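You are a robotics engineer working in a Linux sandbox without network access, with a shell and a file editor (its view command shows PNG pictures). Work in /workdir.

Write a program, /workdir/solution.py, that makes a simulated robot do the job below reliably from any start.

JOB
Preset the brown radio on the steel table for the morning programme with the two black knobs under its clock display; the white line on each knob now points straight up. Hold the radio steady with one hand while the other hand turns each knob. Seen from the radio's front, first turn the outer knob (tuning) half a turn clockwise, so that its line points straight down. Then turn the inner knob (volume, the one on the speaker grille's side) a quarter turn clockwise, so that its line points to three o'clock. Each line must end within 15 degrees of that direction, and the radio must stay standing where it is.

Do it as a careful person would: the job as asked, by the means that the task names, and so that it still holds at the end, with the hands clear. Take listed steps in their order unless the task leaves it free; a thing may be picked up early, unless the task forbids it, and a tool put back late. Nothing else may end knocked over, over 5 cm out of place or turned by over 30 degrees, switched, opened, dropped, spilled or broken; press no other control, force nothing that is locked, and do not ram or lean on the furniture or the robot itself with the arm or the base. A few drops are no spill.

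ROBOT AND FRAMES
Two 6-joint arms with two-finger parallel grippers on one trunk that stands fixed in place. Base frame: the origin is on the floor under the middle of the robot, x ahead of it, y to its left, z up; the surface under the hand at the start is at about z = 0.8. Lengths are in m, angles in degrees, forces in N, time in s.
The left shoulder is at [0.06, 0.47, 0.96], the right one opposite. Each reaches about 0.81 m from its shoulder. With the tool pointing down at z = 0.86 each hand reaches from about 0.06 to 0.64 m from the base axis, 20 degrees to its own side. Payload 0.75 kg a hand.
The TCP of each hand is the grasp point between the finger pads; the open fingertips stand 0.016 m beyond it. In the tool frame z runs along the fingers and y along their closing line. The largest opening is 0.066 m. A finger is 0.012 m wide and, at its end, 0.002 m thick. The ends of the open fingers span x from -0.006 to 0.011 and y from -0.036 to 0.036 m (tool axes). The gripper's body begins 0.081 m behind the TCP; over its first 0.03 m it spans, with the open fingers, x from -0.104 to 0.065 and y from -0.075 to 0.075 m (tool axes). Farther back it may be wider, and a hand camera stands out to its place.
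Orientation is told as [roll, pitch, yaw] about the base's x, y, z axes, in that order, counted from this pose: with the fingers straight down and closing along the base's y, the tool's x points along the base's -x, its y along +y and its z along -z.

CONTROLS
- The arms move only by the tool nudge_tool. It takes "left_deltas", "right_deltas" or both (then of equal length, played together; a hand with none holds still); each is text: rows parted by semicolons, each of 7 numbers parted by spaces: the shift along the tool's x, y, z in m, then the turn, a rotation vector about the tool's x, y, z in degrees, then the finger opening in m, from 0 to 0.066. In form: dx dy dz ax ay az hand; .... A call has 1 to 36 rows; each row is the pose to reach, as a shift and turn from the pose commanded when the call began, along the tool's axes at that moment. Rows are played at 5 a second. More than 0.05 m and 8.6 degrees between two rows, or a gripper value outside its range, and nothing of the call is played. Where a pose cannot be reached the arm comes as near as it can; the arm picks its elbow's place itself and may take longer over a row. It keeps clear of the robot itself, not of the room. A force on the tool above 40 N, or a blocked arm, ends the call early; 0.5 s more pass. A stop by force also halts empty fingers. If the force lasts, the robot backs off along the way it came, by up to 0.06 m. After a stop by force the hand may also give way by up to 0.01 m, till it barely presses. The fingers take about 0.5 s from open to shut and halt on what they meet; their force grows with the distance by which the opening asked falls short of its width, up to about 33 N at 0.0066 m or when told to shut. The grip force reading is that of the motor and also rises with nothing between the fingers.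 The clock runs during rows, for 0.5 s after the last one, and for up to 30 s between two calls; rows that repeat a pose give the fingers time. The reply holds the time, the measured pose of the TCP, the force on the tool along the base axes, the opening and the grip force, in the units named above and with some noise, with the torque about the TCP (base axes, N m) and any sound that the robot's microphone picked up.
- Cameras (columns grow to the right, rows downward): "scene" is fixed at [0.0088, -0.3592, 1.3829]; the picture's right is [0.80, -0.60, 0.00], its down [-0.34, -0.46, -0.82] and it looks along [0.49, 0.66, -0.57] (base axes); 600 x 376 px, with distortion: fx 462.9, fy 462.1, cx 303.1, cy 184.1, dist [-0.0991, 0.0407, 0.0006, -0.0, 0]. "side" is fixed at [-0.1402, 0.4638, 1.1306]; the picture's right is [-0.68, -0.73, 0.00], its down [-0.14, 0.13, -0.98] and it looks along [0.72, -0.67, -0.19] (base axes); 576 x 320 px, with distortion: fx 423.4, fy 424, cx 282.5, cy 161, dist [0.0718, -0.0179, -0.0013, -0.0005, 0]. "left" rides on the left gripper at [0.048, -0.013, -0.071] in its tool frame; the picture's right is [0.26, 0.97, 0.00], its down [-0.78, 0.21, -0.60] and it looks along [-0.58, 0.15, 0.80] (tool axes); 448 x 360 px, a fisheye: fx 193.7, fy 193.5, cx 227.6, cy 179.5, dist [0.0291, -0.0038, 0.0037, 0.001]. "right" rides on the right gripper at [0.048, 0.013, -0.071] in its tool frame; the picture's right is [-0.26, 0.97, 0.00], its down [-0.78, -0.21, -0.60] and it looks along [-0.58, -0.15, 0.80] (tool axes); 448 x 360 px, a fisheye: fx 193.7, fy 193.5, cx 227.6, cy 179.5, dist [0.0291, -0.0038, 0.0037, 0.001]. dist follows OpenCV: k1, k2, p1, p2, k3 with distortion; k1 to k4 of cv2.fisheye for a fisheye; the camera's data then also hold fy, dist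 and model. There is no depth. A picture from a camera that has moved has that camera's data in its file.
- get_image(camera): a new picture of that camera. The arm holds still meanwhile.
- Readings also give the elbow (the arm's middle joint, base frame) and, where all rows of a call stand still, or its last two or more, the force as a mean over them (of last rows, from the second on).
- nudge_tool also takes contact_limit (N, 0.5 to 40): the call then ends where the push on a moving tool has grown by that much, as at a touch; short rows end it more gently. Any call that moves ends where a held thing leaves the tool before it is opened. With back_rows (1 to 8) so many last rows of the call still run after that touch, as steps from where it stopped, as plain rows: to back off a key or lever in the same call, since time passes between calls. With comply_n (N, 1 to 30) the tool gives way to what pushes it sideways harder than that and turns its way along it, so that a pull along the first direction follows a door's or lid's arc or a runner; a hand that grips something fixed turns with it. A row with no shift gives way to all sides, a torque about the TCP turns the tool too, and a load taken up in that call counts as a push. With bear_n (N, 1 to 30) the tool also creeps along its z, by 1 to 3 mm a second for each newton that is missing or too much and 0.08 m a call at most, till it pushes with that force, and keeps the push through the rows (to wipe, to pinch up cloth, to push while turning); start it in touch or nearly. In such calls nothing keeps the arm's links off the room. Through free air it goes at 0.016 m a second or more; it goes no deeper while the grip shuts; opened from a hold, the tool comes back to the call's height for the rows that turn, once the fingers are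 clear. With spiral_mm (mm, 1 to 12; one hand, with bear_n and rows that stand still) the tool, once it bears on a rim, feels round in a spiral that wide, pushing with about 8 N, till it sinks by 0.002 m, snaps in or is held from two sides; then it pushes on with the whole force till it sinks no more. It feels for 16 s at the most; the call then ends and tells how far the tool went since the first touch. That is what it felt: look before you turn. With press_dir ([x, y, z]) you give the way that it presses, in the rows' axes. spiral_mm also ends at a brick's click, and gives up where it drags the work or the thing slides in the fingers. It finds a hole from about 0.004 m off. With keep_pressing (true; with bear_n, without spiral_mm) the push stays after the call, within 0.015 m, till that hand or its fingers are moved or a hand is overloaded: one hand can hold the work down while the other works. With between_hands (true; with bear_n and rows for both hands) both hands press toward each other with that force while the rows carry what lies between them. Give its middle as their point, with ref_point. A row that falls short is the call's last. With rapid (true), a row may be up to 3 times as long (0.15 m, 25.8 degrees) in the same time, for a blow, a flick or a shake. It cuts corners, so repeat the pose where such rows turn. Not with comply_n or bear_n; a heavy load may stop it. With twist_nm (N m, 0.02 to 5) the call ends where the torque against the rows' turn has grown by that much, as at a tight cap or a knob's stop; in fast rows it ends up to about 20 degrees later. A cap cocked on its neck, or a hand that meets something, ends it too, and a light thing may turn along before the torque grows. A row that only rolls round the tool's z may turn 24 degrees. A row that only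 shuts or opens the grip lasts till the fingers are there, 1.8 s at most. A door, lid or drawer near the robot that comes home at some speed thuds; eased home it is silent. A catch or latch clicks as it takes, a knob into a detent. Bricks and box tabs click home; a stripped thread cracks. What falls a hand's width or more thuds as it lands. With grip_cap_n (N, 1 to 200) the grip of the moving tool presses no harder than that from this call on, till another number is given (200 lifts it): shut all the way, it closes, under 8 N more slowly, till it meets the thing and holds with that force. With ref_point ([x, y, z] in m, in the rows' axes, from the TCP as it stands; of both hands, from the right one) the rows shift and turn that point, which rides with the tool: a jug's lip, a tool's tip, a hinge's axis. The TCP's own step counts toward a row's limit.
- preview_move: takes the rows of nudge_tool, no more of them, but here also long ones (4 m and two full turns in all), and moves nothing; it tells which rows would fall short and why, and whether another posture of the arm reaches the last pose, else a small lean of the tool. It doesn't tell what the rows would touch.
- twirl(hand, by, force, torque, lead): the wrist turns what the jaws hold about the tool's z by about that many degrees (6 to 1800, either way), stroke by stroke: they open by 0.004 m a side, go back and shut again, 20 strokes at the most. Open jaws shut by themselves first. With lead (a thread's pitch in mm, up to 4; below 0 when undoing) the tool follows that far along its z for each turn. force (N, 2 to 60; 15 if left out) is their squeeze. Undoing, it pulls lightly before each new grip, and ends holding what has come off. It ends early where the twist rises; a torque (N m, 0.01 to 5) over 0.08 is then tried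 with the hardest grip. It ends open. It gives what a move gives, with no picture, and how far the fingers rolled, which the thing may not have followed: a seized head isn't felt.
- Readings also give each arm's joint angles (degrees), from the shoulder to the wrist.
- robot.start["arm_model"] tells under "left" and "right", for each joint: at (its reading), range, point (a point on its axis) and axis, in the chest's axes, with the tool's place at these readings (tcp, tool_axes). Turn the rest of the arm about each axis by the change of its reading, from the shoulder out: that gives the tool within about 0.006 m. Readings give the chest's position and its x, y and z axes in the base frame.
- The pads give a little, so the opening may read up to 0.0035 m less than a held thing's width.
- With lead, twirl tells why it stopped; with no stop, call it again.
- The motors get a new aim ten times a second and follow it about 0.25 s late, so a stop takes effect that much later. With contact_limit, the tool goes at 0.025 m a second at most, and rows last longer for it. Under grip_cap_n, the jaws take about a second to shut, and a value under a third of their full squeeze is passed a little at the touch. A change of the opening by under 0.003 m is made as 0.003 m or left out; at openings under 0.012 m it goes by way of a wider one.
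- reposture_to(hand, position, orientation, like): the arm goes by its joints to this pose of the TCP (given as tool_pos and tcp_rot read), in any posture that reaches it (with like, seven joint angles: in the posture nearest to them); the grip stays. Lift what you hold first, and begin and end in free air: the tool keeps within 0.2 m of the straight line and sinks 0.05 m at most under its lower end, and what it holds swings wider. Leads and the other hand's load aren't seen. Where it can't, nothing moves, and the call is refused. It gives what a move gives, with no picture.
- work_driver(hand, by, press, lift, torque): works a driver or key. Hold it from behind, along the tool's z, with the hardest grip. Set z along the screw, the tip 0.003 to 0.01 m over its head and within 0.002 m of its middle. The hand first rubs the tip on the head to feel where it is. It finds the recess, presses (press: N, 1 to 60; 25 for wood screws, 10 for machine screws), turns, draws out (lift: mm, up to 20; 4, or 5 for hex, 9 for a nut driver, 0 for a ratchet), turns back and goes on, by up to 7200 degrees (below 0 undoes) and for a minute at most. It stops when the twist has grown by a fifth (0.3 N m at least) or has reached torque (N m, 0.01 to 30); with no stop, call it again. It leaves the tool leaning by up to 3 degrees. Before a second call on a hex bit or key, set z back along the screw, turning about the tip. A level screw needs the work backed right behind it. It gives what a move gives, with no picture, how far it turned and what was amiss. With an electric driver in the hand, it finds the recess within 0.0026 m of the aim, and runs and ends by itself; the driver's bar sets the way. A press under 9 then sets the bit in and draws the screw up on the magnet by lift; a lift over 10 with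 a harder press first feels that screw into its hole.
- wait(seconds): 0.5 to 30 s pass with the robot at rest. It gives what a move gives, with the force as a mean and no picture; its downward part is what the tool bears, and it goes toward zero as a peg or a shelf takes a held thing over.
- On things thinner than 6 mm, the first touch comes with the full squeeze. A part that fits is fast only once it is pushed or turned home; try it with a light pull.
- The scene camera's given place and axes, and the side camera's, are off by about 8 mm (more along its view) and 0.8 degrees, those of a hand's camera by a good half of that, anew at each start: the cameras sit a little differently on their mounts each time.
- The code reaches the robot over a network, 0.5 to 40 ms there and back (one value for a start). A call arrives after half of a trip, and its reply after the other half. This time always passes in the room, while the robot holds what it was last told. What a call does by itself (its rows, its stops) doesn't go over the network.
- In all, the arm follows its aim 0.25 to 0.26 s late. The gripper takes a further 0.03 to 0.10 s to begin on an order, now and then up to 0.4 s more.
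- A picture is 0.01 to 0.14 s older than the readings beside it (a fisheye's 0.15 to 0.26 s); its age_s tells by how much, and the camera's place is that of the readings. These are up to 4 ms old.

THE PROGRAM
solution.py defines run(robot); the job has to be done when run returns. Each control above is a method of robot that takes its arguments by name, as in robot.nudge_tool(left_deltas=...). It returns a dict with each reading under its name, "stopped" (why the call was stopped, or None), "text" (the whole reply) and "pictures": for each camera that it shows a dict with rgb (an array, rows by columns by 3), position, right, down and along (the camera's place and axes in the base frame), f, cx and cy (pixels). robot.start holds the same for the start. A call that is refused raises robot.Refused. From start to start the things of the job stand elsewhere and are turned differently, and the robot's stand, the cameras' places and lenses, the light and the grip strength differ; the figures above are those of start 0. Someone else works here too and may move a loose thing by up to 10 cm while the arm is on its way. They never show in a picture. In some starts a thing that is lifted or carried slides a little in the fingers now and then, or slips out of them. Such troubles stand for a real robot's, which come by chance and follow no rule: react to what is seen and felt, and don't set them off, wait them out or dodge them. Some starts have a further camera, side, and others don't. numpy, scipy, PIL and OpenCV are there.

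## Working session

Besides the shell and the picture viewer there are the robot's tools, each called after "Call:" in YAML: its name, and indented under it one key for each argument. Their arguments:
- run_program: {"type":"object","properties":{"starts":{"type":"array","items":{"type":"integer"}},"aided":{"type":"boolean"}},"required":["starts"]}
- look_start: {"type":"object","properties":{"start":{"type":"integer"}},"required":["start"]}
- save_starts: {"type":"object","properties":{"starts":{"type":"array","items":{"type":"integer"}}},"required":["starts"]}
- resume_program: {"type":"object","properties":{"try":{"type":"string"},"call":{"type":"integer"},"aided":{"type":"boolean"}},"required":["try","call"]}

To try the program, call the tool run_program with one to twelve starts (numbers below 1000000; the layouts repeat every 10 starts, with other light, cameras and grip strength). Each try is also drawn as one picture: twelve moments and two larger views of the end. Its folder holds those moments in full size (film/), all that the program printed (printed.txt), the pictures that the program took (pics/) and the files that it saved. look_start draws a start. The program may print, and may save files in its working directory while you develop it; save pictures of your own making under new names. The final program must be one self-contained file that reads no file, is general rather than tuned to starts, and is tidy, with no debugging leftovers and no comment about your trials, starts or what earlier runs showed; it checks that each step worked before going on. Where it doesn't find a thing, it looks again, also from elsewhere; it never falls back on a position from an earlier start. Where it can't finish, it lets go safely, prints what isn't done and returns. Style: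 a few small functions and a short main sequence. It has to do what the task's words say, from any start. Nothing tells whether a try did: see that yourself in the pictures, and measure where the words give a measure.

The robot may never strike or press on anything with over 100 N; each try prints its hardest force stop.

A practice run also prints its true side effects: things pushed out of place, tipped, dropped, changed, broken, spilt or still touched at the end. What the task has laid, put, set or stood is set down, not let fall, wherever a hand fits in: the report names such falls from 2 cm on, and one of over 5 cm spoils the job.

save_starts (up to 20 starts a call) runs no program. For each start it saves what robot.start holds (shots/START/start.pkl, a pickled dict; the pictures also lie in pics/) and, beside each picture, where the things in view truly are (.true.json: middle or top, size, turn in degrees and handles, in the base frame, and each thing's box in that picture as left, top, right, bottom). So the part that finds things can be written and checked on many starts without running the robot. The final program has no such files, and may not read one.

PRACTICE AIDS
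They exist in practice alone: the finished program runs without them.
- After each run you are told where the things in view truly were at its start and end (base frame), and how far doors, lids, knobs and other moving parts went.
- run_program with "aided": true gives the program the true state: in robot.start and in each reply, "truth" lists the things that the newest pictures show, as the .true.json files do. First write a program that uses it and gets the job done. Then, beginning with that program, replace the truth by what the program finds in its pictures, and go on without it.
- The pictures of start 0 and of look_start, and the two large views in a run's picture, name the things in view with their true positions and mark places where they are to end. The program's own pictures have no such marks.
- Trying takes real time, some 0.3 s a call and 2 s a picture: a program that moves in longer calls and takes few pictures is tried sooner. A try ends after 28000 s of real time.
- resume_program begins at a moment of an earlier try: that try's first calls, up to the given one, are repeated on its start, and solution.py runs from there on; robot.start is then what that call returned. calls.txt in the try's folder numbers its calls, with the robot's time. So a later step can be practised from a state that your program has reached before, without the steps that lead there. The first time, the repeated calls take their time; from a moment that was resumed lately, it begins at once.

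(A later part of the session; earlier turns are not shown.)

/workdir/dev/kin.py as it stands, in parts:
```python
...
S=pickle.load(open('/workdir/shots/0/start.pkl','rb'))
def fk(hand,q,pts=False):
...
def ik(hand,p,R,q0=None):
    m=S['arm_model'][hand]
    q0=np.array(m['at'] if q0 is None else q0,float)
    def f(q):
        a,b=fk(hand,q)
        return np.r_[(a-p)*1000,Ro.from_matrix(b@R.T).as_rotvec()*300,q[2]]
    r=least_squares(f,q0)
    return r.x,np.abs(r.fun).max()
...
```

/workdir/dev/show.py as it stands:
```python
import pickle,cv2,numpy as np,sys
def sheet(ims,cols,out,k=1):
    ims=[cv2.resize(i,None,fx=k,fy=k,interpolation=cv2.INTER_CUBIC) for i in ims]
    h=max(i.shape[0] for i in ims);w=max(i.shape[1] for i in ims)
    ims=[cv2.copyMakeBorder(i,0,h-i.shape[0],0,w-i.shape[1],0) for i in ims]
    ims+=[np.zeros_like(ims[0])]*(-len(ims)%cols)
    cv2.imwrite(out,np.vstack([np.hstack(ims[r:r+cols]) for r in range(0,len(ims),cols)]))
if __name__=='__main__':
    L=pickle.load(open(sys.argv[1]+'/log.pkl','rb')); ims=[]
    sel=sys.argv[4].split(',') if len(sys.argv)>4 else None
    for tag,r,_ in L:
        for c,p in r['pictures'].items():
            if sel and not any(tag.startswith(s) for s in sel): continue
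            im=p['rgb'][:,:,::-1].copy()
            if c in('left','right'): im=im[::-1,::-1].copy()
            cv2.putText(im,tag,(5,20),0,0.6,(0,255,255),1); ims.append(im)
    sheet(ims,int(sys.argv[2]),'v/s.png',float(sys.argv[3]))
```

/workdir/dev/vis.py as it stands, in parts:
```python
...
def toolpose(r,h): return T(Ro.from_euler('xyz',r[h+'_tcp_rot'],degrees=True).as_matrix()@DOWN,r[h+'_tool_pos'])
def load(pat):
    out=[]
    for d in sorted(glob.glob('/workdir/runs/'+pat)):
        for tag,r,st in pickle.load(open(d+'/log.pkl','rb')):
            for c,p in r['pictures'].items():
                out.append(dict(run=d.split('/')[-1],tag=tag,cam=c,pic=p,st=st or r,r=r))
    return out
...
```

```bash
cd /workdir; cat dev/radio.py; cat dev/ba.py; cat > dev/dyn.py <<'E'
import sys; sys.path.insert(0,'dev')
from vis import *
import kin
np.set_printoptions(precision=2,suppress=True,linewidth=220)
for run in ['004_start3','004_start13'][:1]:
    am,st,LOG=pickle.load(open(f'runs/{run}/dyn.pkl','rb')); kin.S['arm_model']=am
    print(run, am['right'])
    for h,tag,G,r in LOG:
        q=np.array(r[h+'_joint angles']); P=toolpose(r,h)
        qm,_=kin.ik(h,P[:3,3],P[:3,:3],q); qc,e=kin.ik(h,G[:3,3],G[:3,:3],q)
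        print(h[0],tag.ljust(6),'%6.1f'%r['time'],'e',(P[:3,3]-G[:3,3])*1e3,np.degrees(Ro.from_matrix(P[:3,:3]@G[:3,:3].T).as_rotvec()),'dq',np.delete(qm-qc,2),'qc',np.delete(qc,2).round(1))
E
python3 dev/dyn.py
```

```text
from vis import *
FINGER=np.array([[-.0224,.0056,-.04],[-.0017,0,.016],[.0084,0,.0164],[.0138,.0158,-.015]])
PAR=dict(dy0=-.10886,dy1=-.04233,dz0=.099,dz1=.1306,dx=-.0436,gy0=-.0191,gy1=.1123,gz0=.028,gz1=.13685,gx=-.044,kr=.013,kr2=.0135,kx=-.0587,kx2=-.046,br=.0195,bz0=.0126,bz1=.1513,by=.129,bx=.043)
KY=(-.0988,-.052); KZ=.056
def unit(v): return v/np.linalg.norm(v,axis=-1,keepdims=True)
def redness(pic):
    f=pic['rgb'].astype(np.float32)
    return cv2.GaussianBlur(f[...,0]-(f[...,1]+f[...,2])/2,(0,0),0.7)
def hidden(mount,gap,P,margin=.03):
    "P in camera frame"
    out=np.zeros(P.shape[:-1],bool); d=unit(P)
    for s in (1,-1):
        c=ap(inv(mount),FINGER*[1,s,1]+[0,s*gap/2,0]); n=unit(np.cross(c[:-1],c[1:])); n*=np.sign(n@c.mean(0))[:,None]
        out|=np.all(d@n.T>-margin,-1)
    return out
def seg(a,b,n): return np.array(a)+(np.array(b)-np.array(a))*((np.arange(n)+.5)/n)[:,None]
def edges(m,eye):
    "points, tangents, normals (toward brown), valid, kind"
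    P=[];Tn=[];N=[];V=[];K=[]
    def add(p,t,n,v,k):
        for L,a in ((P,p),(Tn,t),(N,n)): L.append(np.broadcast_to(a,p.shape))
        V.append(np.broadcast_to(v,len(p))); K.append(np.full(len(p),k))
    for k,pre in enumerate('dg'):
        x,y0,y1,z0,z1=[m[pre+s] for s in('x','y0','y1','z0','z1')]; e=.003
        for y,n in((y0,-Y),(y1,Y)): add(seg([x,y,z0+e],[x,y,z1-e],(8,20)[k]),Z,n,True,k)
        for z,n in((z0,-Z),(z1,Z)): add(seg([x,y0+e,z],[x,y1-e,z],(16,20)[k]),Y,n,True,k)
    a=np.radians(np.arange(0,360,10)); n=np.c_[0*a,np.cos(a),np.sin(a)]
    for y in KY:
        p=np.array([m['kx'],y,KZ])+m['kr']*n
        ns=unit(n+X*(m['kr']-m['kr2'])/(m['kx2']-m['kx'])); side=np.sum(ns*unit(eye-p),1)
        add(p,np.cross(X,n),n,side<0.0,2)
        add(np.array([m['kx2'],y,KZ])+m['kr2']*n,np.cross(X,n),n,side>0.0,4)
    r=m['br']; mid=np.array([0,0,(m['bz0']+m['bz1'])/2]); half=np.array([m['bx'],m['by'],(m['bz1']-m['bz0'])/2])-r
    for i in range(3):
        u,v,t=np.eye(3)[[(i+1)%3,(i+2)%3,i]]
        for su in(1,-1):
            for sv in(1,-1):
                c=mid+half*(su*u+sv*v); c=seg(c-half*t,c+half*t,(6,28,16)[i])
                w=eye-c; w=w-np.outer(w@t,t); L=np.linalg.norm(w,axis=1)[:,None]; w=w/L
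                s=np.cross(t,w); s=s*np.sign(s@(su*u+sv*v))[:,None]
                n=w*r/L+s*np.sqrt(np.maximum(1-(r/L)**2,0))
                add(c+r*n,t,-n,(n@u*su>0)&(n@v*sv>0),3)
    return [np.concatenate(a) for a in (P,Tn,N,V,K)]
def edgeproj(m,pic,M):
    P,Tn,N,V,K=edges(m,inv(M)[:3,3]); C=ap(M,P)
    uv=project(pic,C); t=unit(project(pic,ap(M,P+Tn*1e-4))-uv); n=np.c_[-t[:,1],t[:,0]]
    n*=np.sign(np.sum(n*(project(pic,ap(M,P+N*1e-4))-uv),1))[:,None]
    return uv,n,V,K,C
def inview(pic,uv):
    h,w=pic['rgb'].shape[:2]
    return (np.hypot(uv[...,0]-pic['cx'],uv[...,1]-pic['cy'])<210)&(uv[...,0]>5)&(uv[...,0]<w-6)&(uv[...,1]>5)&(uv[...,1]<h-6)
PX=.003
def template(m):
    y,z=np.meshgrid(np.arange(.135,-.1451,-PX),np.arange(.171,0,-PX))
    t=np.where((abs(y)<.124)&(z>.018)&(z<.154),1.,-.7)
    t[(y>m['gy0'])&(y<m['gy1'])&(z>m['gz0'])&(z<m['gz1'])]=-.3
    t[(y>m['dy0'])&(y<m['dy1'])&(z>m['dz0'])&(z<m['dz1'])]=-1
    for k in KY: t[np.hypot(y-k,z-KZ)<m['kr']]=-2
    return t.astype(np.float32)
def brown(pic):
    f=cv2.GaussianBlur(pic['rgb'].astype(np.float32),(0,0),1)+4; r,g,b=f[...,0],f[...,1],f[...,2]
    red=(r-(g+b)/2)/(r+10)
    return np.clip((red-.15)/.08,-1,1)*1-2*((g/b>1.6)|(r<45))*(red>.15)*np.clip((red-.15)/.08,0,1)
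def coarse(m,pic,M,mount,gap,depths,yaws,rolls,sy,sz):
    B=brown(pic).astype(np.float32); t=template(m); best=(-1e9,)
    y,z=np.meshgrid(.135+sy-PX*np.arange(t.shape[1]+round(2*sy/PX)),.171+sz-PX*np.arange(t.shape[0]+round(2*sz/PX)))
    G=np.stack([0*y-.047,y,z],-1); piv=T(p=[-.043,-.07,.08])
    for dx in depths:
        for yw in yaws:
            for ro in rolls:
                M1=M@T(p=[dx,0,0])@piv@T(rot(Z,yw)@rot(X,ro))@inv(piv); C=ap(M1,G); uv=project(pic,C)
                im=cv2.remap(B,uv.astype(np.float32),None,cv2.INTER_LINEAR)*(inview(pic,uv)&~hidden(mount,gap,C,0))
                s=cv2.matchTemplate(im.astype(np.float32),t,cv2.TM_CCORR); i,j=np.unravel_index(s.argmax(),s.shape)
                if s[i,j]>best[0]: best=(s[i,j],M1@T(p=[0,sy-j*PX,sz-i*PX]),dx,yw,ro)
    return best
PIV=T(p=[-.05,-.07,.07])
def observe(m,pic,M,mount,gap,w,img):
    uv,n,V,K,C=edgeproj(m,pic,M); ok=V&inview(pic,uv)&~hidden(mount,gap,C)
    q,b=steps(img,uv,n,w)
    return q,n,ok&(b>4),np.where(K==3,.4,1)*np.clip(b/12,0,1),ok
def refine(m,pic,M,mount,gap,ws=(8,5,3,2,2)):
    img=redness(pic); M0=M
    for w in ws:
        q,n,ok,wt,vis=observe(m,pic,M,mount,gap,w,img)
        P=edges(m,inv(M)[:3,3])[0][ok]
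        def f(x):
            M1=M@PIV@se3(x)@inv(PIV)
            e=np.sum((project(pic,ap(M1,P))-q[ok])*n[ok],1)*wt[ok]/.4
            return np.r_[e/(1+(e/(w*.6))**2)**.35,x/[.01,.01,.01,.05,.05,.05]]
        x=least_squares(f,np.zeros(6),x_scale=.001,method='lm').x; M=M@PIV@se3(x)@inv(PIV)
    e=np.sum((project(pic,ap(M,P))-q[ok])*n[ok],1)
    return M,(np.abs(e)<1).sum(),vis.sum()
def radio_true(d):
    r=[t for t in d['r']['truth'] if t['name']=='kitchen radio'][0]
    return T(rot(Z,r['yaw']+90),r['centre'][:2]+[.8])
import sys,time; sys.path.insert(0,'dev')
from radio import *
from scipy.sparse import lil_matrix
D=[d for d in pickle.load(open('/tmp/ba.pkl','rb'))[1] if d['run'][-2:]+d['tag']!='29t0']; m=dict(PAR); names=[k for k in m if k not in('gx',)]
pri={'dx':.001,'gx':.001}
for d in D: d['img']=redness(d['pic'])
for w in (7,5,3,3,2,2):
    for d in D: d['o']=observe(m,d['pic'],d['M'],d['mount'],d['gap'],w,d['img'])
    n0=len(names); x0=np.r_[[m[k] for k in names],np.zeros(6*len(D))]
    def res(d,mm,v):
        q,n,ok,wt,_=d['o']; M=d['M']@PIV@se3(v)@inv(PIV)
        P=edges(mm,inv(d['M'])[:3,3])[0][ok]
        return np.sum((project(d['pic'],ap(M,P))-q[ok])*n[ok],1),wt[ok]
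    x=x0.copy()
    for it in range(4):
        mm={**m,**dict(zip(names,x))}; H=np.zeros((len(x),)*2); g=np.zeros(len(x))
        for i,d in enumerate(D):
            v=x[n0+6*i:n0+6*i+6]; e,wt=res(d,mm,v)
            J=np.array([(res(d,{**mm,k:mm[k]+1e-5},v)[0]-e)/1e-5 for k in names]+[(res(d,mm,v+1e-5*u)[0]-e)/1e-5 for u in np.eye(6)]).T
            W=wt**2/.16/(1+(e/(w*.3))**2); idx=np.r_[np.arange(n0),n0+6*i+np.arange(6)]
            H[np.ix_(idx,idx)]+=J.T@(J*W[:,None]); g[idx]+=J.T@(W*e)
        for j,k in enumerate(names): s=pri.get(k,.005); H[j,j]+=1/s**2; g[j]+=(x[j]-PAR[k])/s**2
        x-=np.linalg.solve(H,g)
    m.update(zip(names,x))
    for i,d in enumerate(D): d['M']=d['M']@PIV@se3(x[n0+6*i:n0+6*i+6])@inv(PIV)
    print(w,{k:round(float(v)*1000,2) for k,v in m.items()}) if w==2 else 0
E=[];KK=[]
for d in D:
    E.append(res(d,m,np.zeros(6))[0]); KK.append(edges(m,inv(d['M'])[:3,3])[4][d['o'][2]])
E=np.concatenate(E);KK=np.concatenate(KK)
for k in range(5): print(k,(KK==k).sum(),np.median(E[KK==k]).round(2),np.percentile(abs(E[KK==k]),[50,90]).round(2))
pickle.dump((m,D),open('/tmp/ba2.pkl','wb'))
004_start3 {'at': [51.68, 16.07, 0.0, 82.13, -0.02, 82.48, 51.53], 'range': [[-175.0, 175.0], [-104.0, 70.0], [0.0, 0.0], [2.0, 178.0], [-175.0, 175.0], [-105.0, 126.0], [-175.0, 175.0]], 'point': [[0.06, -0.47, -0.0481], [0.06, -0.47, 0.0], [0.06, -0.47, 0.0], [0.147, -0.3599, 0.2718], [0.2697, -0.2046, 0.2432], [0.3311, -0.127, 0.229], [0.3303, -0.128, 0.1242]], 'axis': [[0.0, 0.0, 1.0], [-0.7846, 0.62, 0.0], [0.0, 0.0, 0.0], [-0.7846, 0.62, 0.0], [0.6137, 0.7766, -0.1427], [-0.7846, 0.62, -0.0004], [-0.0072, -0.0097, -0.9999]], 'slides': [False, False, False, False, False, False, False], 'tcp': [0.3297, -0.1289, 0.0292], 'tool_axes': [[-1.0, -0.002, 0.0064], [-0.002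, 1.0, -0.0097], [-0.0064, -0.0097, -0.9999]]}
l go        2.8 e [ 1.4 -2.7 -3.8] [0.2 0.4 0.2] dq [ 0.11  0.7  -0.04  0.13 -0.23  0.33] qc [ 42.5  -5.4  84.8   0.  100.7  42.5]
r go        5.7 e [-0.5 -2.9  4.5] [ 0.48 -0.2  -0.16] dq [ 0.07 -0.91  0.64 -0.16  0.1   0.35] qc [ 83.4  21.7  91.1 -56.7  71.5 105. ]
r go        7.0 e [-1.4  0.2  6.4] [ 0.83 -0.51 -0.28] dq [ 0.29 -0.66  0.04 -0.3   0.44  0.64] qc [ 79.6  26.7  93.5 -60.3  64.7 109.9]
r ph-10     8.2 e [ 0.4 -2.3  3.3] [ 0.24 -0.4  -0.2 ] dq [-0.01 -0.59  0.55 -0.35  0.14  0.41] qc [ 80.1  30.3  87.6 -57.7  72.   99.4]
r ph-15     9.3 e [ 0.7 -2.4  4.1] [ 0.38 -0.52 -0.32] dq [-0.02 -0.64  0.54 -0.41  0.2   0.57] qc [ 80.3  32.2  84.7 -57.   75.7  94.5]
r ph-12    10.2 e [-0.4  0.1 -1.4] [-0.56 -0.19 -0.36] dq [ 0.12  0.56 -0.53  0.01  0.73 -0.11] qc [ 80.2  31.1  86.4 -57.4  73.5  97.4]
r ph-9     11.2 e [ -1.2   0.3 -11.2] [-1.77  0.08  0.11] dq [ 0.21  1.65 -0.41 -0.04  0.44 -0.35] qc [ 80.   29.9  88.2 -57.9  71.3 100.4]
r ph-6     12.1 e [ -1.2  -0.2 -13.1] [-1.88  0.19 -0.07] dq [ 0.18  1.85 -0.4   0.09  0.47 -0.25] qc [ 79.9  28.8  90.  -58.5  69.1 103.4]
r ph-3     13.0 e [ -1.4  -0.3 -12.7] [-1.78  0.04  0.1 ] dq [ 0.24  1.7  -0.14 -0.15  0.32 -0.04] qc [ 79.8  27.7  91.7 -59.3  66.9 106.6]
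r ph0      14.0 e [ -1.4  -0.5 -13.1] [-1.99  0.05 -0.03] dq [ 0.25  1.83 -0.3  -0.03  0.56 -0.2 ] qc [ 79.6  26.7  93.5 -60.3  64.7 109.9]
r ph5      14.9 e [ -0.7   0.1 -12.1] [-1.63 -0.13 -0.03] dq [ 0.21  1.76 -0.28 -0.29  0.43  0.12] qc [ 79.4  25.1  96.4 -62.2  61.1 115.6]
r ph10     15.8 e [ -0.7   0.  -12.6] [-1.53 -0.02 -0.24] dq [ 0.2   1.82 -0.34 -0.14  0.5   0.25] qc [ 79.1  23.6  99.2 -64.7  57.7 121.7]
r ph15     16.9 e [ -0.5   0.5 -11.5] [-1.51 -0.15 -0.15] dq [ 0.22  1.77 -0.42 -0.23  0.56  0.14] qc [ 78.9  22.3 102.  -67.8  54.4 128.4]
r ph20     17.9 e [ -0.5  -0.2 -10.9] [-1.55 -0.16 -0.05] dq [ 0.2   1.56 -0.21 -0.25  0.49  0.03] qc [ 78.6  21.1 104.7 -71.5  51.5 135.6]
r ph25     19.0 e [ -0.3   0.  -10.9] [-1.52 -0.12  0.02] dq [ 0.15  1.55 -0.21 -0.22  0.38 -0.05] qc [ 78.3  20.1 107.3 -75.8  48.8 143.4]
r ph22     19.9 e [ -0.4  -3.1 -11.3] [-1.14  0.07  0.06] dq [-0.    1.    0.76 -0.68 -0.14  0.81] qc [ 78.5  20.7 105.7 -73.1  50.4 138.6]
r ph19     20.9 e [ 1.  -2.2 -5.1] [-0.35 -0.03  0.01] dq [-0.17  0.35  0.58 -0.6  -0.28  0.67] qc [ 78.6  21.3 104.2 -70.7  52.  134.1]
r ph16     21.8 e [ 1.4 -1.1  2.6] [ 0.44 -0.33 -0.18] dq [-0.13 -0.36  0.27 -0.49  0.01  0.55] qc [ 78.8  22.  102.5 -68.4  53.8 129.8]
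r ph10     22.9 e [ 1.1 -1.5  3. ] [ 0.69 -0.21 -0.1 ] dq [-0.15 -0.61  0.54 -0.46 -0.28  0.69] qc [ 79.1  23.6  99.2 -64.7  57.7 121.7]
r ph0      24.1 e [ 2.1 -1.7  4.6] [ 0.42 -0.3  -0.04] dq [-0.24 -0.71  0.39 -0.34 -0.13  0.11] qc [ 79.6  26.7  93.5 -60.3  64.7 109.9]
r ph-15    25.4 e [ 2.4 -1.7  4.1] [ 0.29 -0.45 -0.3 ] dq [-0.23 -0.46  0.18 -0.37  0.16  0.21] qc [ 80.3  32.2  84.7 -57.   75.7  94.5]
r ph25     27.8 e [ -0.7   0.3 -11.2] [-1.25 -0.03 -0.16] dq [ 0.22  1.61 -0.25 -0.22  0.42  0.35] qc [ 78.3  20.1 107.3 -75.8  48.8 143.4]
r ph-15    30.1 e [ 1.3 -1.8  4.7] [ 0.59 -0.56  0.11] dq [-0.08 -0.87  0.8  -0.62 -0.3   0.55] qc [ 80.3  32.2  84.7 -57.   75.7  94.5]
r d2       31.6 e [ -0.8   0.3 -12.4] [-1.7   0.27 -0.23] dq [ 0.13  1.85 -0.62  0.27  0.54 -0.29] qc [ 79.4  26.8  93.4 -60.3  64.5 109.7]
r d4       32.5 e [ -0.8  -0.1 -12.4] [-1.57  0.28 -0.27] dq [ 0.12  1.76 -0.47  0.23  0.46 -0.11] qc [ 79.1  26.8  93.3 -60.4  64.4 109.5]
r d8       33.5 e [ -1.1  -0.3 -12.6] [-1.33  0.18 -0.05] dq [ 0.16  1.57 -0.05 -0.09  0.11  0.3 ] qc [ 78.6  27.   93.1 -60.5  64.  109.2]
r d14      34.4 e [ -1.2  -1.9 -12.4] [-1.33  0.18 -0.25] dq [ 0.14  1.38  0.24 -0.1   0.21  0.49] qc [ 77.9  27.2  92.7 -60.6  63.5 108.7]
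r d20      35.3 e [ -0.9  -3.4 -12.3] [-1.39  0.18 -0.23] dq [ 0.07  1.15  0.61 -0.21  0.11  0.54] qc [ 77.1  27.4  92.4 -60.8  63.  108.2]
r d18      36.3 e [  1.2  -3.3 -12. ] [-1.45  0.18 -0.11] dq [-0.19  1.18  0.5  -0.27 -0.1   0.22] qc [ 77.4  27.3  92.5 -60.7  63.2 108.4]
r d16      37.2 e [  1.   -2.3 -11.8] [-1.45  0.17  0.09] dq [-0.16  1.22  0.38 -0.28 -0.19  0.07] qc [ 77.6  27.2  92.6 -60.7  63.4 108.5]
r d12      38.1 e [  1.5  -1.2 -11. ] [-1.51  0.07  0.2 ] dq [-0.17  1.32  0.09 -0.32 -0.14 -0.18] qc [ 78.1  27.1  92.8 -60.6  63.7 108.9]
r d6       39.1 e [  2.2  -0.4 -11.3] [-1.38 -0.03  0.26] dq [-0.22  1.45 -0.   -0.48 -0.28 -0.05] qc [ 78.9  26.9  93.2 -60.4  64.2 109.4]
r d0       40.0 e [  2.4   0.8 -11.1] [-1.44 -0.03  0.28] dq [-0.22  1.64 -0.37 -0.38 -0.18 -0.29] qc [ 79.6  26.7  93.5 -60.3  64.7 109.9]
r d2       40.9 e [  1.4  -1.1 -11.1] [-1.44 -0.03  0.28] dq [-0.14  1.31  0.21 -0.46 -0.24 -0.02] qc [ 79.7  27.   92.9 -60.2  64.8 109.7]
r d4       41.9 e [ 1.5 -2.4 -9.5] [-1.26 -0.02  0.12] dq [-0.18  0.95  0.47 -0.41 -0.21  0.09] qc [ 79.7  27.4  92.4 -60.   65.  109.5]
r d8       42.8 e [ 0.9 -2.1 -4. ] [-0.48 -0.1  -0.04] dq [-0.11  0.26  0.48 -0.32 -0.12  0.3 ] qc [ 79.8  28.   91.3 -59.8  65.3 109. ]
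r d14      43.7 e [ 1.1 -1.3  4.4] [ 0.48 -0.3  -0.06] dq [-0.1  -0.66  0.38 -0.32 -0.07  0.27] qc [ 79.9  29.   89.5 -59.5  65.8 108.4]
r d20      44.7 e [ 0.8 -2.1  4.3] [ 0.48 -0.3  -0.06] dq [-0.08 -0.8   0.65 -0.36 -0.12  0.4 ] qc [ 80.1  30.   87.8 -59.2  66.3 107.8]
r d18      45.6 e [0.8 0.1 4.3] [ 0.48 -0.3   0.04] dq [-0.04 -0.47  0.08 -0.29 -0.04  0.14] qc [ 80.   29.7  88.4 -59.3  66.1 108. ]
r d16      46.5 e [0.7 1.2 3.2] [ 0.3 -0.3  0.1] dq [-0.   -0.16 -0.23 -0.25  0.04 -0.03] qc [ 80.   29.3  88.9 -59.4  65.9 108.2]
r d12      47.5 e [-0.2  0.7 -2.7] [-0.48 -0.1   0.06] dq [ 0.08  0.52 -0.25 -0.1   0.19 -0.12] qc [ 79.9  28.7  90.1 -59.6  65.6 108.6]
r d6       48.4 e [ -0.6   0.  -11. ] [-1.51  0.07  0.  ] dq [ 0.13  1.53 -0.29 -0.05  0.3  -0.13] qc [ 79.8  27.7  91.8 -59.9  65.2 109.3]
r d0       49.3 e [ -0.3   0.4 -11.9] [-1.57  0.17  0.03] dq [ 0.08  1.69 -0.4   0.02  0.23 -0.22] qc [ 79.6  26.7  93.5 -60.3  64.7 109.9]
r d2       50.3 e [ -0.3   0.2 -13.7] [-1.57  0.17  0.03] dq [ 0.07  1.83 -0.24 -0.1   0.08  0.07] qc [ 79.6  26.5  93.4 -60.1  64.8 109.6]
r d4       51.2 e [ -0.3   0.1 -13.4] [-1.33  0.08  0.04] dq [ 0.08  1.71 -0.03 -0.29 -0.08  0.4 ] qc [ 79.6  26.3  93.3 -60.   65.  109.3]
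r d8       52.1 e [ -0.2  -0.3 -15.4] [-1.57  0.07  0.22] dq [ 0.06  1.82  0.22 -0.45 -0.27  0.44] qc [ 79.6  26.   93.  -59.8  65.3 108.7]
r d14      53.1 e [ -0.7  -1.6 -16.9] [-1.81  0.16  0.21] dq [ 0.08  1.78  0.56 -0.41 -0.29  0.49] qc [ 79.6  25.4  92.6 -59.4  65.8 107.8]
r d20      54.0 e [ -0.3  -1.3 -16.4] [-1.81  0.16  0.31] dq [ 0.04  1.71  0.57 -0.42 -0.38  0.35] qc [ 79.6  24.9  92.2 -59.1  66.3 106.9]
r d18      54.9 e [ -0.2  -1.2 -13.9] [-1.75  0.06  0.29] dq [ 0.05  1.51  0.42 -0.39 -0.18  0.14] qc [ 79.6  25.1  92.4 -59.2  66.1 107.2]
r d16      55.9 e [ -0.1  -1.2 -11.5] [-1.63  0.07  0.14] dq [ 0.04  1.33  0.21 -0.22  0.05 -0.06] qc [ 79.6  25.2  92.5 -59.3  65.9 107.5]
r d12      56.8 e [ 0.  -0.9 -7.2] [-1.15  0.09 -0.12] dq [ 0.02  0.94 -0.08  0.03  0.3  -0.17] qc [ 79.6  25.6  92.8 -59.5  65.6 108.1]
r d6       57.7 e [ 0.6  0.1 -1.9] [-0.3 -0.1  0. ] dq [-0.03  0.33 -0.09 -0.15  0.06 -0.01] qc [ 79.6  26.1  93.1 -59.9  65.2 109. ]
r d0       58.6 e [0.6 0.6 3.4] [ 0.12 -0.2  -0.14] dq [-0.01 -0.14 -0.38  0.02  0.36 -0.24] qc [ 79.6  26.7  93.5 -60.3  64.7 109.9]
r wait     59.6 e [0.6 0.5 3.2] [ 0.12 -0.2  -0.04] dq [-0.01 -0.19 -0.26 -0.04  0.24 -0.22] qc [ 79.6  26.7  93.5 -60.3  64.7 109.9]
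r wait     60.5 e [0.6 0.4 3. ] [ 0.06 -0.2  -0.12] dq [-0.01 -0.13 -0.32 -0.01  0.34 -0.23] qc [ 79.6  26.7  93.5 -60.3  64.7 109.9]
r go       62.4 e [ 1.  -0.9 -5.1] [-1.02 -0.11 -0.26] dq [-0.08  1.   -0.15 -0.08  0.34  0.01] qc [ 81.5  10.7 119.4 -64.   61.4 120.5]
l go       67.2 e [-3.4  3.4  1.5] [-0.06  0.27 -0.15] dq [-0.18 -0.84  0.79  0.39  0.25 -0.31] qc [ 41.7   7.8  78.1   7.   63.2 -54.2]
l d4       68.1 e [-3.6  2.4  2.5] [-0.19  0.1  -0.17] dq [-0.05 -0.85  0.69  0.32  0.14 -0.21] qc [ 41.3   8.5  77.3   7.2  63.4 -54.6]
l d8       69.0 e [-3.3  2.7  2.7] [-0.3   0.03 -0.13] dq [-0.12 -0.93  0.82  0.38 -0.03 -0.26] qc [ 41.    9.1  76.5   7.4  63.7 -55. ]
l d14      70.0 e [-3.7  2.5  2.7] [-0.3   0.03 -0.13] dq [-0.07 -0.97  0.89  0.35 -0.06 -0.21] qc [ 40.4  10.   75.2   7.7  64.1 -55.6]
l d25      70.9 e [-3.5  2.8  2.4] [-0.3   0.03 -0.13] dq [-0.13 -1.    1.01  0.39 -0.14 -0.28] qc [ 39.4  11.8  72.8   8.2  64.9 -56.5]
l d21      71.8 e [0.5 2.7 2.5] [-0.3   0.03 -0.13] dq [-0.47 -0.33  0.06  0.57  0.19 -0.61] qc [ 39.8  11.1  73.7   8.   64.6 -56.2]
l d17      72.8 e [ 1.4  0.6 -1.3] [-0.04  0.36 -0.19] dq [-0.34  0.3  -0.22  0.54  0.24 -0.53] qc [ 40.1  10.5  74.6   7.8  64.3 -55.8]
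l d11      73.7 e [ 3.7  0.2 -9.4] [ 0.58  1.1  -0.14] dq [-0.51  1.21 -0.24  0.61  0.33 -0.65] qc [ 40.7   9.5  75.9   7.5  63.9 -55.3]
l d0       74.6 e [  3.8  -1.5 -10. ] [ 0.58  1.1  -0.14] dq [-0.36  1.43 -0.39  0.56  0.23 -0.51] qc [ 41.7   7.8  78.1   7.   63.2 -54.2]
l d4       75.5 e [  2.3  -3.  -10.3] [ 0.67  1.09 -0.14] dq [-0.02  1.43 -0.35  0.28  0.2  -0.14] qc [ 41.3   7.3  78.9   7.2  63.  -54.7]
l d8       76.5 e [ 2.2 -2.8 -9.7] [ 0.58  1.1  -0.14] dq [-0.06  1.36 -0.33  0.38  0.2  -0.18] qc [ 40.8   6.8  79.6   7.5  62.9 -55.3]
l d14      77.4 e [  2.5  -3.  -10.4] [ 0.58  1.1  -0.14] dq [-0.05  1.42 -0.26  0.37  0.08 -0.2 ] qc [ 40.2   6.   80.6   7.9  62.8 -56. ]
l d25      78.3 e [ 2.8 -3.7 -9.2] [ 0.58  1.1  -0.24] dq [-0.    1.57 -0.65  0.35  0.33 -0.21] qc [ 38.9   4.6  82.4   8.6  62.6 -57.5]
l d21      79.3 e [ 2.6  0.1 -9.1] [ 0.48  1.12 -0.14] dq [-0.44  1.03  0.05  0.64  0.17 -0.61] qc [ 39.4   5.1  81.7   8.4  62.6 -57. ]
l d17      80.2 e [ 0.7  0.5 -5.7] [ 0.22  0.78 -0.09] dq [-0.29  0.45  0.29  0.53  0.06 -0.4 ] qc [ 39.8   5.6  81.1   8.1  62.7 -56.4]
l d11      81.1 e [-0.6  2.   1.7] [-0.27  0.21 -0.11] dq [-0.34 -0.33  0.14  0.58  0.23 -0.45] qc [ 40.5   6.4  80.1   7.7  62.9 -55.6]
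l d0       82.1 e [-0.9  3.5  3.3] [-0.4   0.05 -0.13] dq [-0.47 -0.69  0.39  0.65  0.14 -0.62] qc [ 41.7   7.8  78.1   7.   63.2 -54.2]
l d4       83.0 e [-1.1  3.3  2.4] [-0.29  0.12 -0.17] dq [-0.42 -0.62  0.43  0.61  0.17 -0.61] qc [ 41.7   7.9  77.3   6.9  64.  -54.1]
l d8       83.9 e [-1.1  3.2  2.9] [-0.4   0.05 -0.23] dq [-0.44 -0.68  0.45  0.69  0.08 -0.7 ] qc [ 41.7   8.   76.4   6.9  64.7 -54. ]
l d14      84.8 e [-1.7  3.5  1.6] [-0.38  0.14 -0.27] dq [-0.45 -0.78  0.82  0.77 -0.1  -0.75] qc [ 41.7   8.1  75.1   6.8  65.9 -53.9]
l d25      85.8 e [-1.   2.6  2.1] [-0.4   0.05 -0.33] dq [-0.41 -0.58  0.48  0.72 -0.04 -0.74] qc [ 41.7   8.4  72.5   6.7  68.1 -53.6]
l d21      86.7 e [0.4 1.8 6.8] [-0.66 -0.28 -0.27] dq [-0.43 -0.39 -0.54  0.66  0.36 -0.66] qc [ 41.7   8.3  73.5   6.8  67.3 -53.7]
l d17      87.7 e [0.9 1.3 7.6] [-0.77 -0.36 -0.13] dq [-0.4  -0.33 -0.73  0.6   0.34 -0.48] qc [ 41.7   8.2  74.4   6.8  66.5 -53.8]
l d11      88.6 e [1.3 1.  6.1] [-0.64 -0.19 -0.01] dq [-0.38 -0.16 -0.73  0.53  0.37 -0.34] qc [ 41.7   8.   75.8   6.9  65.3 -53.9]
l d0       89.5 e [2.2 0.8 4.8] [-0.43 -0.14  0.05] dq [-0.38  0.05 -0.84  0.39  0.44 -0.29] qc [ 41.7   7.8  78.1   7.   63.2 -54.2]
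```

```bash
cd /workdir; cat > dev/dyn.py <<'E'
import sys; sys.path.insert(0,'dev')
from vis import *
import kin
np.set_printoptions(precision=2,suppress=True,linewidth=220)
for run in ['004_start3','004_start13']:
    am,st,LOG=pickle.load(open(f'runs/{run}/dyn.pkl','rb')); kin.S['arm_model']=am
    prev={}; S={}; FE=[]
    for h,tag,G,r in LOG:
        q=np.array(r[h+'_joint angles']); P=toolpose(r,h)
        p,R=kin.fk(h,q); FE.append(np.r_[(p-P[:3,3])*1e3,np.degrees(Ro.from_matrix(R@P[:3,:3].T).as_rotvec())])
        qm,_=kin.ik(h,P[:3,3],P[:3,:3],q); qc,e=kin.ik(h,G[:3,3],G[:3,:3],q)
        if h in prev:
            d=qm-prev[h]
            for j in range(7):
                if abs(d[j])>.4: S.setdefault((h,j,int(np.sign(d[j]))),[]).append(qc[j]-qm[j])
        prev[h]=qm
    FE=np.array(FE); print(run,'fk err mean',FE.mean(0),'sd',FE.std(0),'max',abs(FE).max(0),st['chest position'],st['chest axes'])
    for h in('right','left'):
      for j in (0,1,3,4,5,6):
        print(h,j,*['%+d: n=%d %.2f±%.2f'%(s,len(S.get((h,j,s),[])),np.mean(S.get((h,j,s),[0])),np.std(S.get((h,j,s),[0]))) for s in(1,-1)])
E
python3 dev/dyn.py
```

```text
004_start3 fk err mean [ 0.02 -0.04  0.02 -0.02 -0.    0.  ] sd [0.24 0.23 0.28 0.05 0.04 0.05] max [0.55 0.56 0.74 0.13 0.11 0.12] [-0.0, -0.0, 0.96] [[1.0, 0.0, 0.0], [0.0, 1.0, 0.0], [0.0, 0.0, 1.0]]
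right 0 +1: n=7 0.18±0.07 -1: n=6 -0.17±0.07
right 1 +1: n=8 0.67±0.12 -1: n=14 -1.68±0.21
right 3 +1: n=17 0.30±0.15 -1: n=12 -0.51±0.18
right 4 +1: n=10 0.47±0.12 -1: n=15 0.12±0.15
right 5 +1: n=13 0.10±0.17 -1: n=18 -0.40±0.17
right 6 +1: n=20 0.03±0.23 -1: n=15 -0.47±0.18
left 0 +1: n=5 0.36±0.06 -1: n=7 0.09±0.05
left 1 +1: n=7 0.84±0.14 -1: n=5 -1.44±0.07
left 3 +1: n=10 0.47±0.22 -1: n=12 -0.60±0.26
left 4 +1: n=3 -0.38±0.02 -1: n=2 -0.61±0.05
left 5 +1: n=5 0.01±0.12 -1: n=6 -0.33±0.07
left 6 +1: n=6 0.53±0.09 -1: n=7 0.24±0.05
004_start13 fk err mean [-0.07  0.01 -0.05  0.   -0.    0.01] sd [0.24 0.25 0.35 0.05 0.05 0.05] max [0.8  0.61 0.8  0.15 0.11 0.14] [-0.0, 0.0001, 0.9602] [[1.0, 0.0, 0.0], [0.0, 1.0, 0.0], [0.0, 0.0, 1.0]]
right 0 +1: n=7 0.12±0.07 -1: n=6 -0.13±0.10
right 1 +1: n=8 0.56±0.10 -1: n=15 -1.72±0.15
right 3 +1: n=18 0.49±0.18 -1: n=12 -0.37±0.12
right 4 +1: n=10 0.31±0.12 -1: n=15 0.01±0.17
right 5 +1: n=15 0.05±0.11 -1: n=20 -0.42±0.13
right 6 +1: n=22 0.17±0.19 -1: n=15 -0.24±0.18
left 0 +1: n=5 0.35±0.14 -1: n=7 -0.04±0.04
left 1 +1: n=6 1.05±0.12 -1: n=4 -1.09±0.04
left 3 +1: n=10 0.06±0.15 -1: n=11 -0.87±0.19
left 4 +1: n=3 -0.21±0.10 -1: n=2 -0.37±0.07
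left 5 +1: n=6 0.15±0.06 -1: n=6 -0.09±0.12
left 6 +1: n=5 0.49±0.16 -1: n=7 0.06±0.06
```

```bash
cd /workdir; python3 - <<'E'
import sys; sys.path.insert(0,'dev')
from vis import *
D=[d for d in load('003*') if d['tag']=='sky0.066']
sheet([d['pic']['rgb'][::-1,::-1,::-1].copy() for d in D],4,'v/a.png',0.8)
E
python3 dev/show.py runs/003_start20 4 0.9 start,far,mid,near,t0,t25,v25,v0,h0
```

```text
(no output)
```

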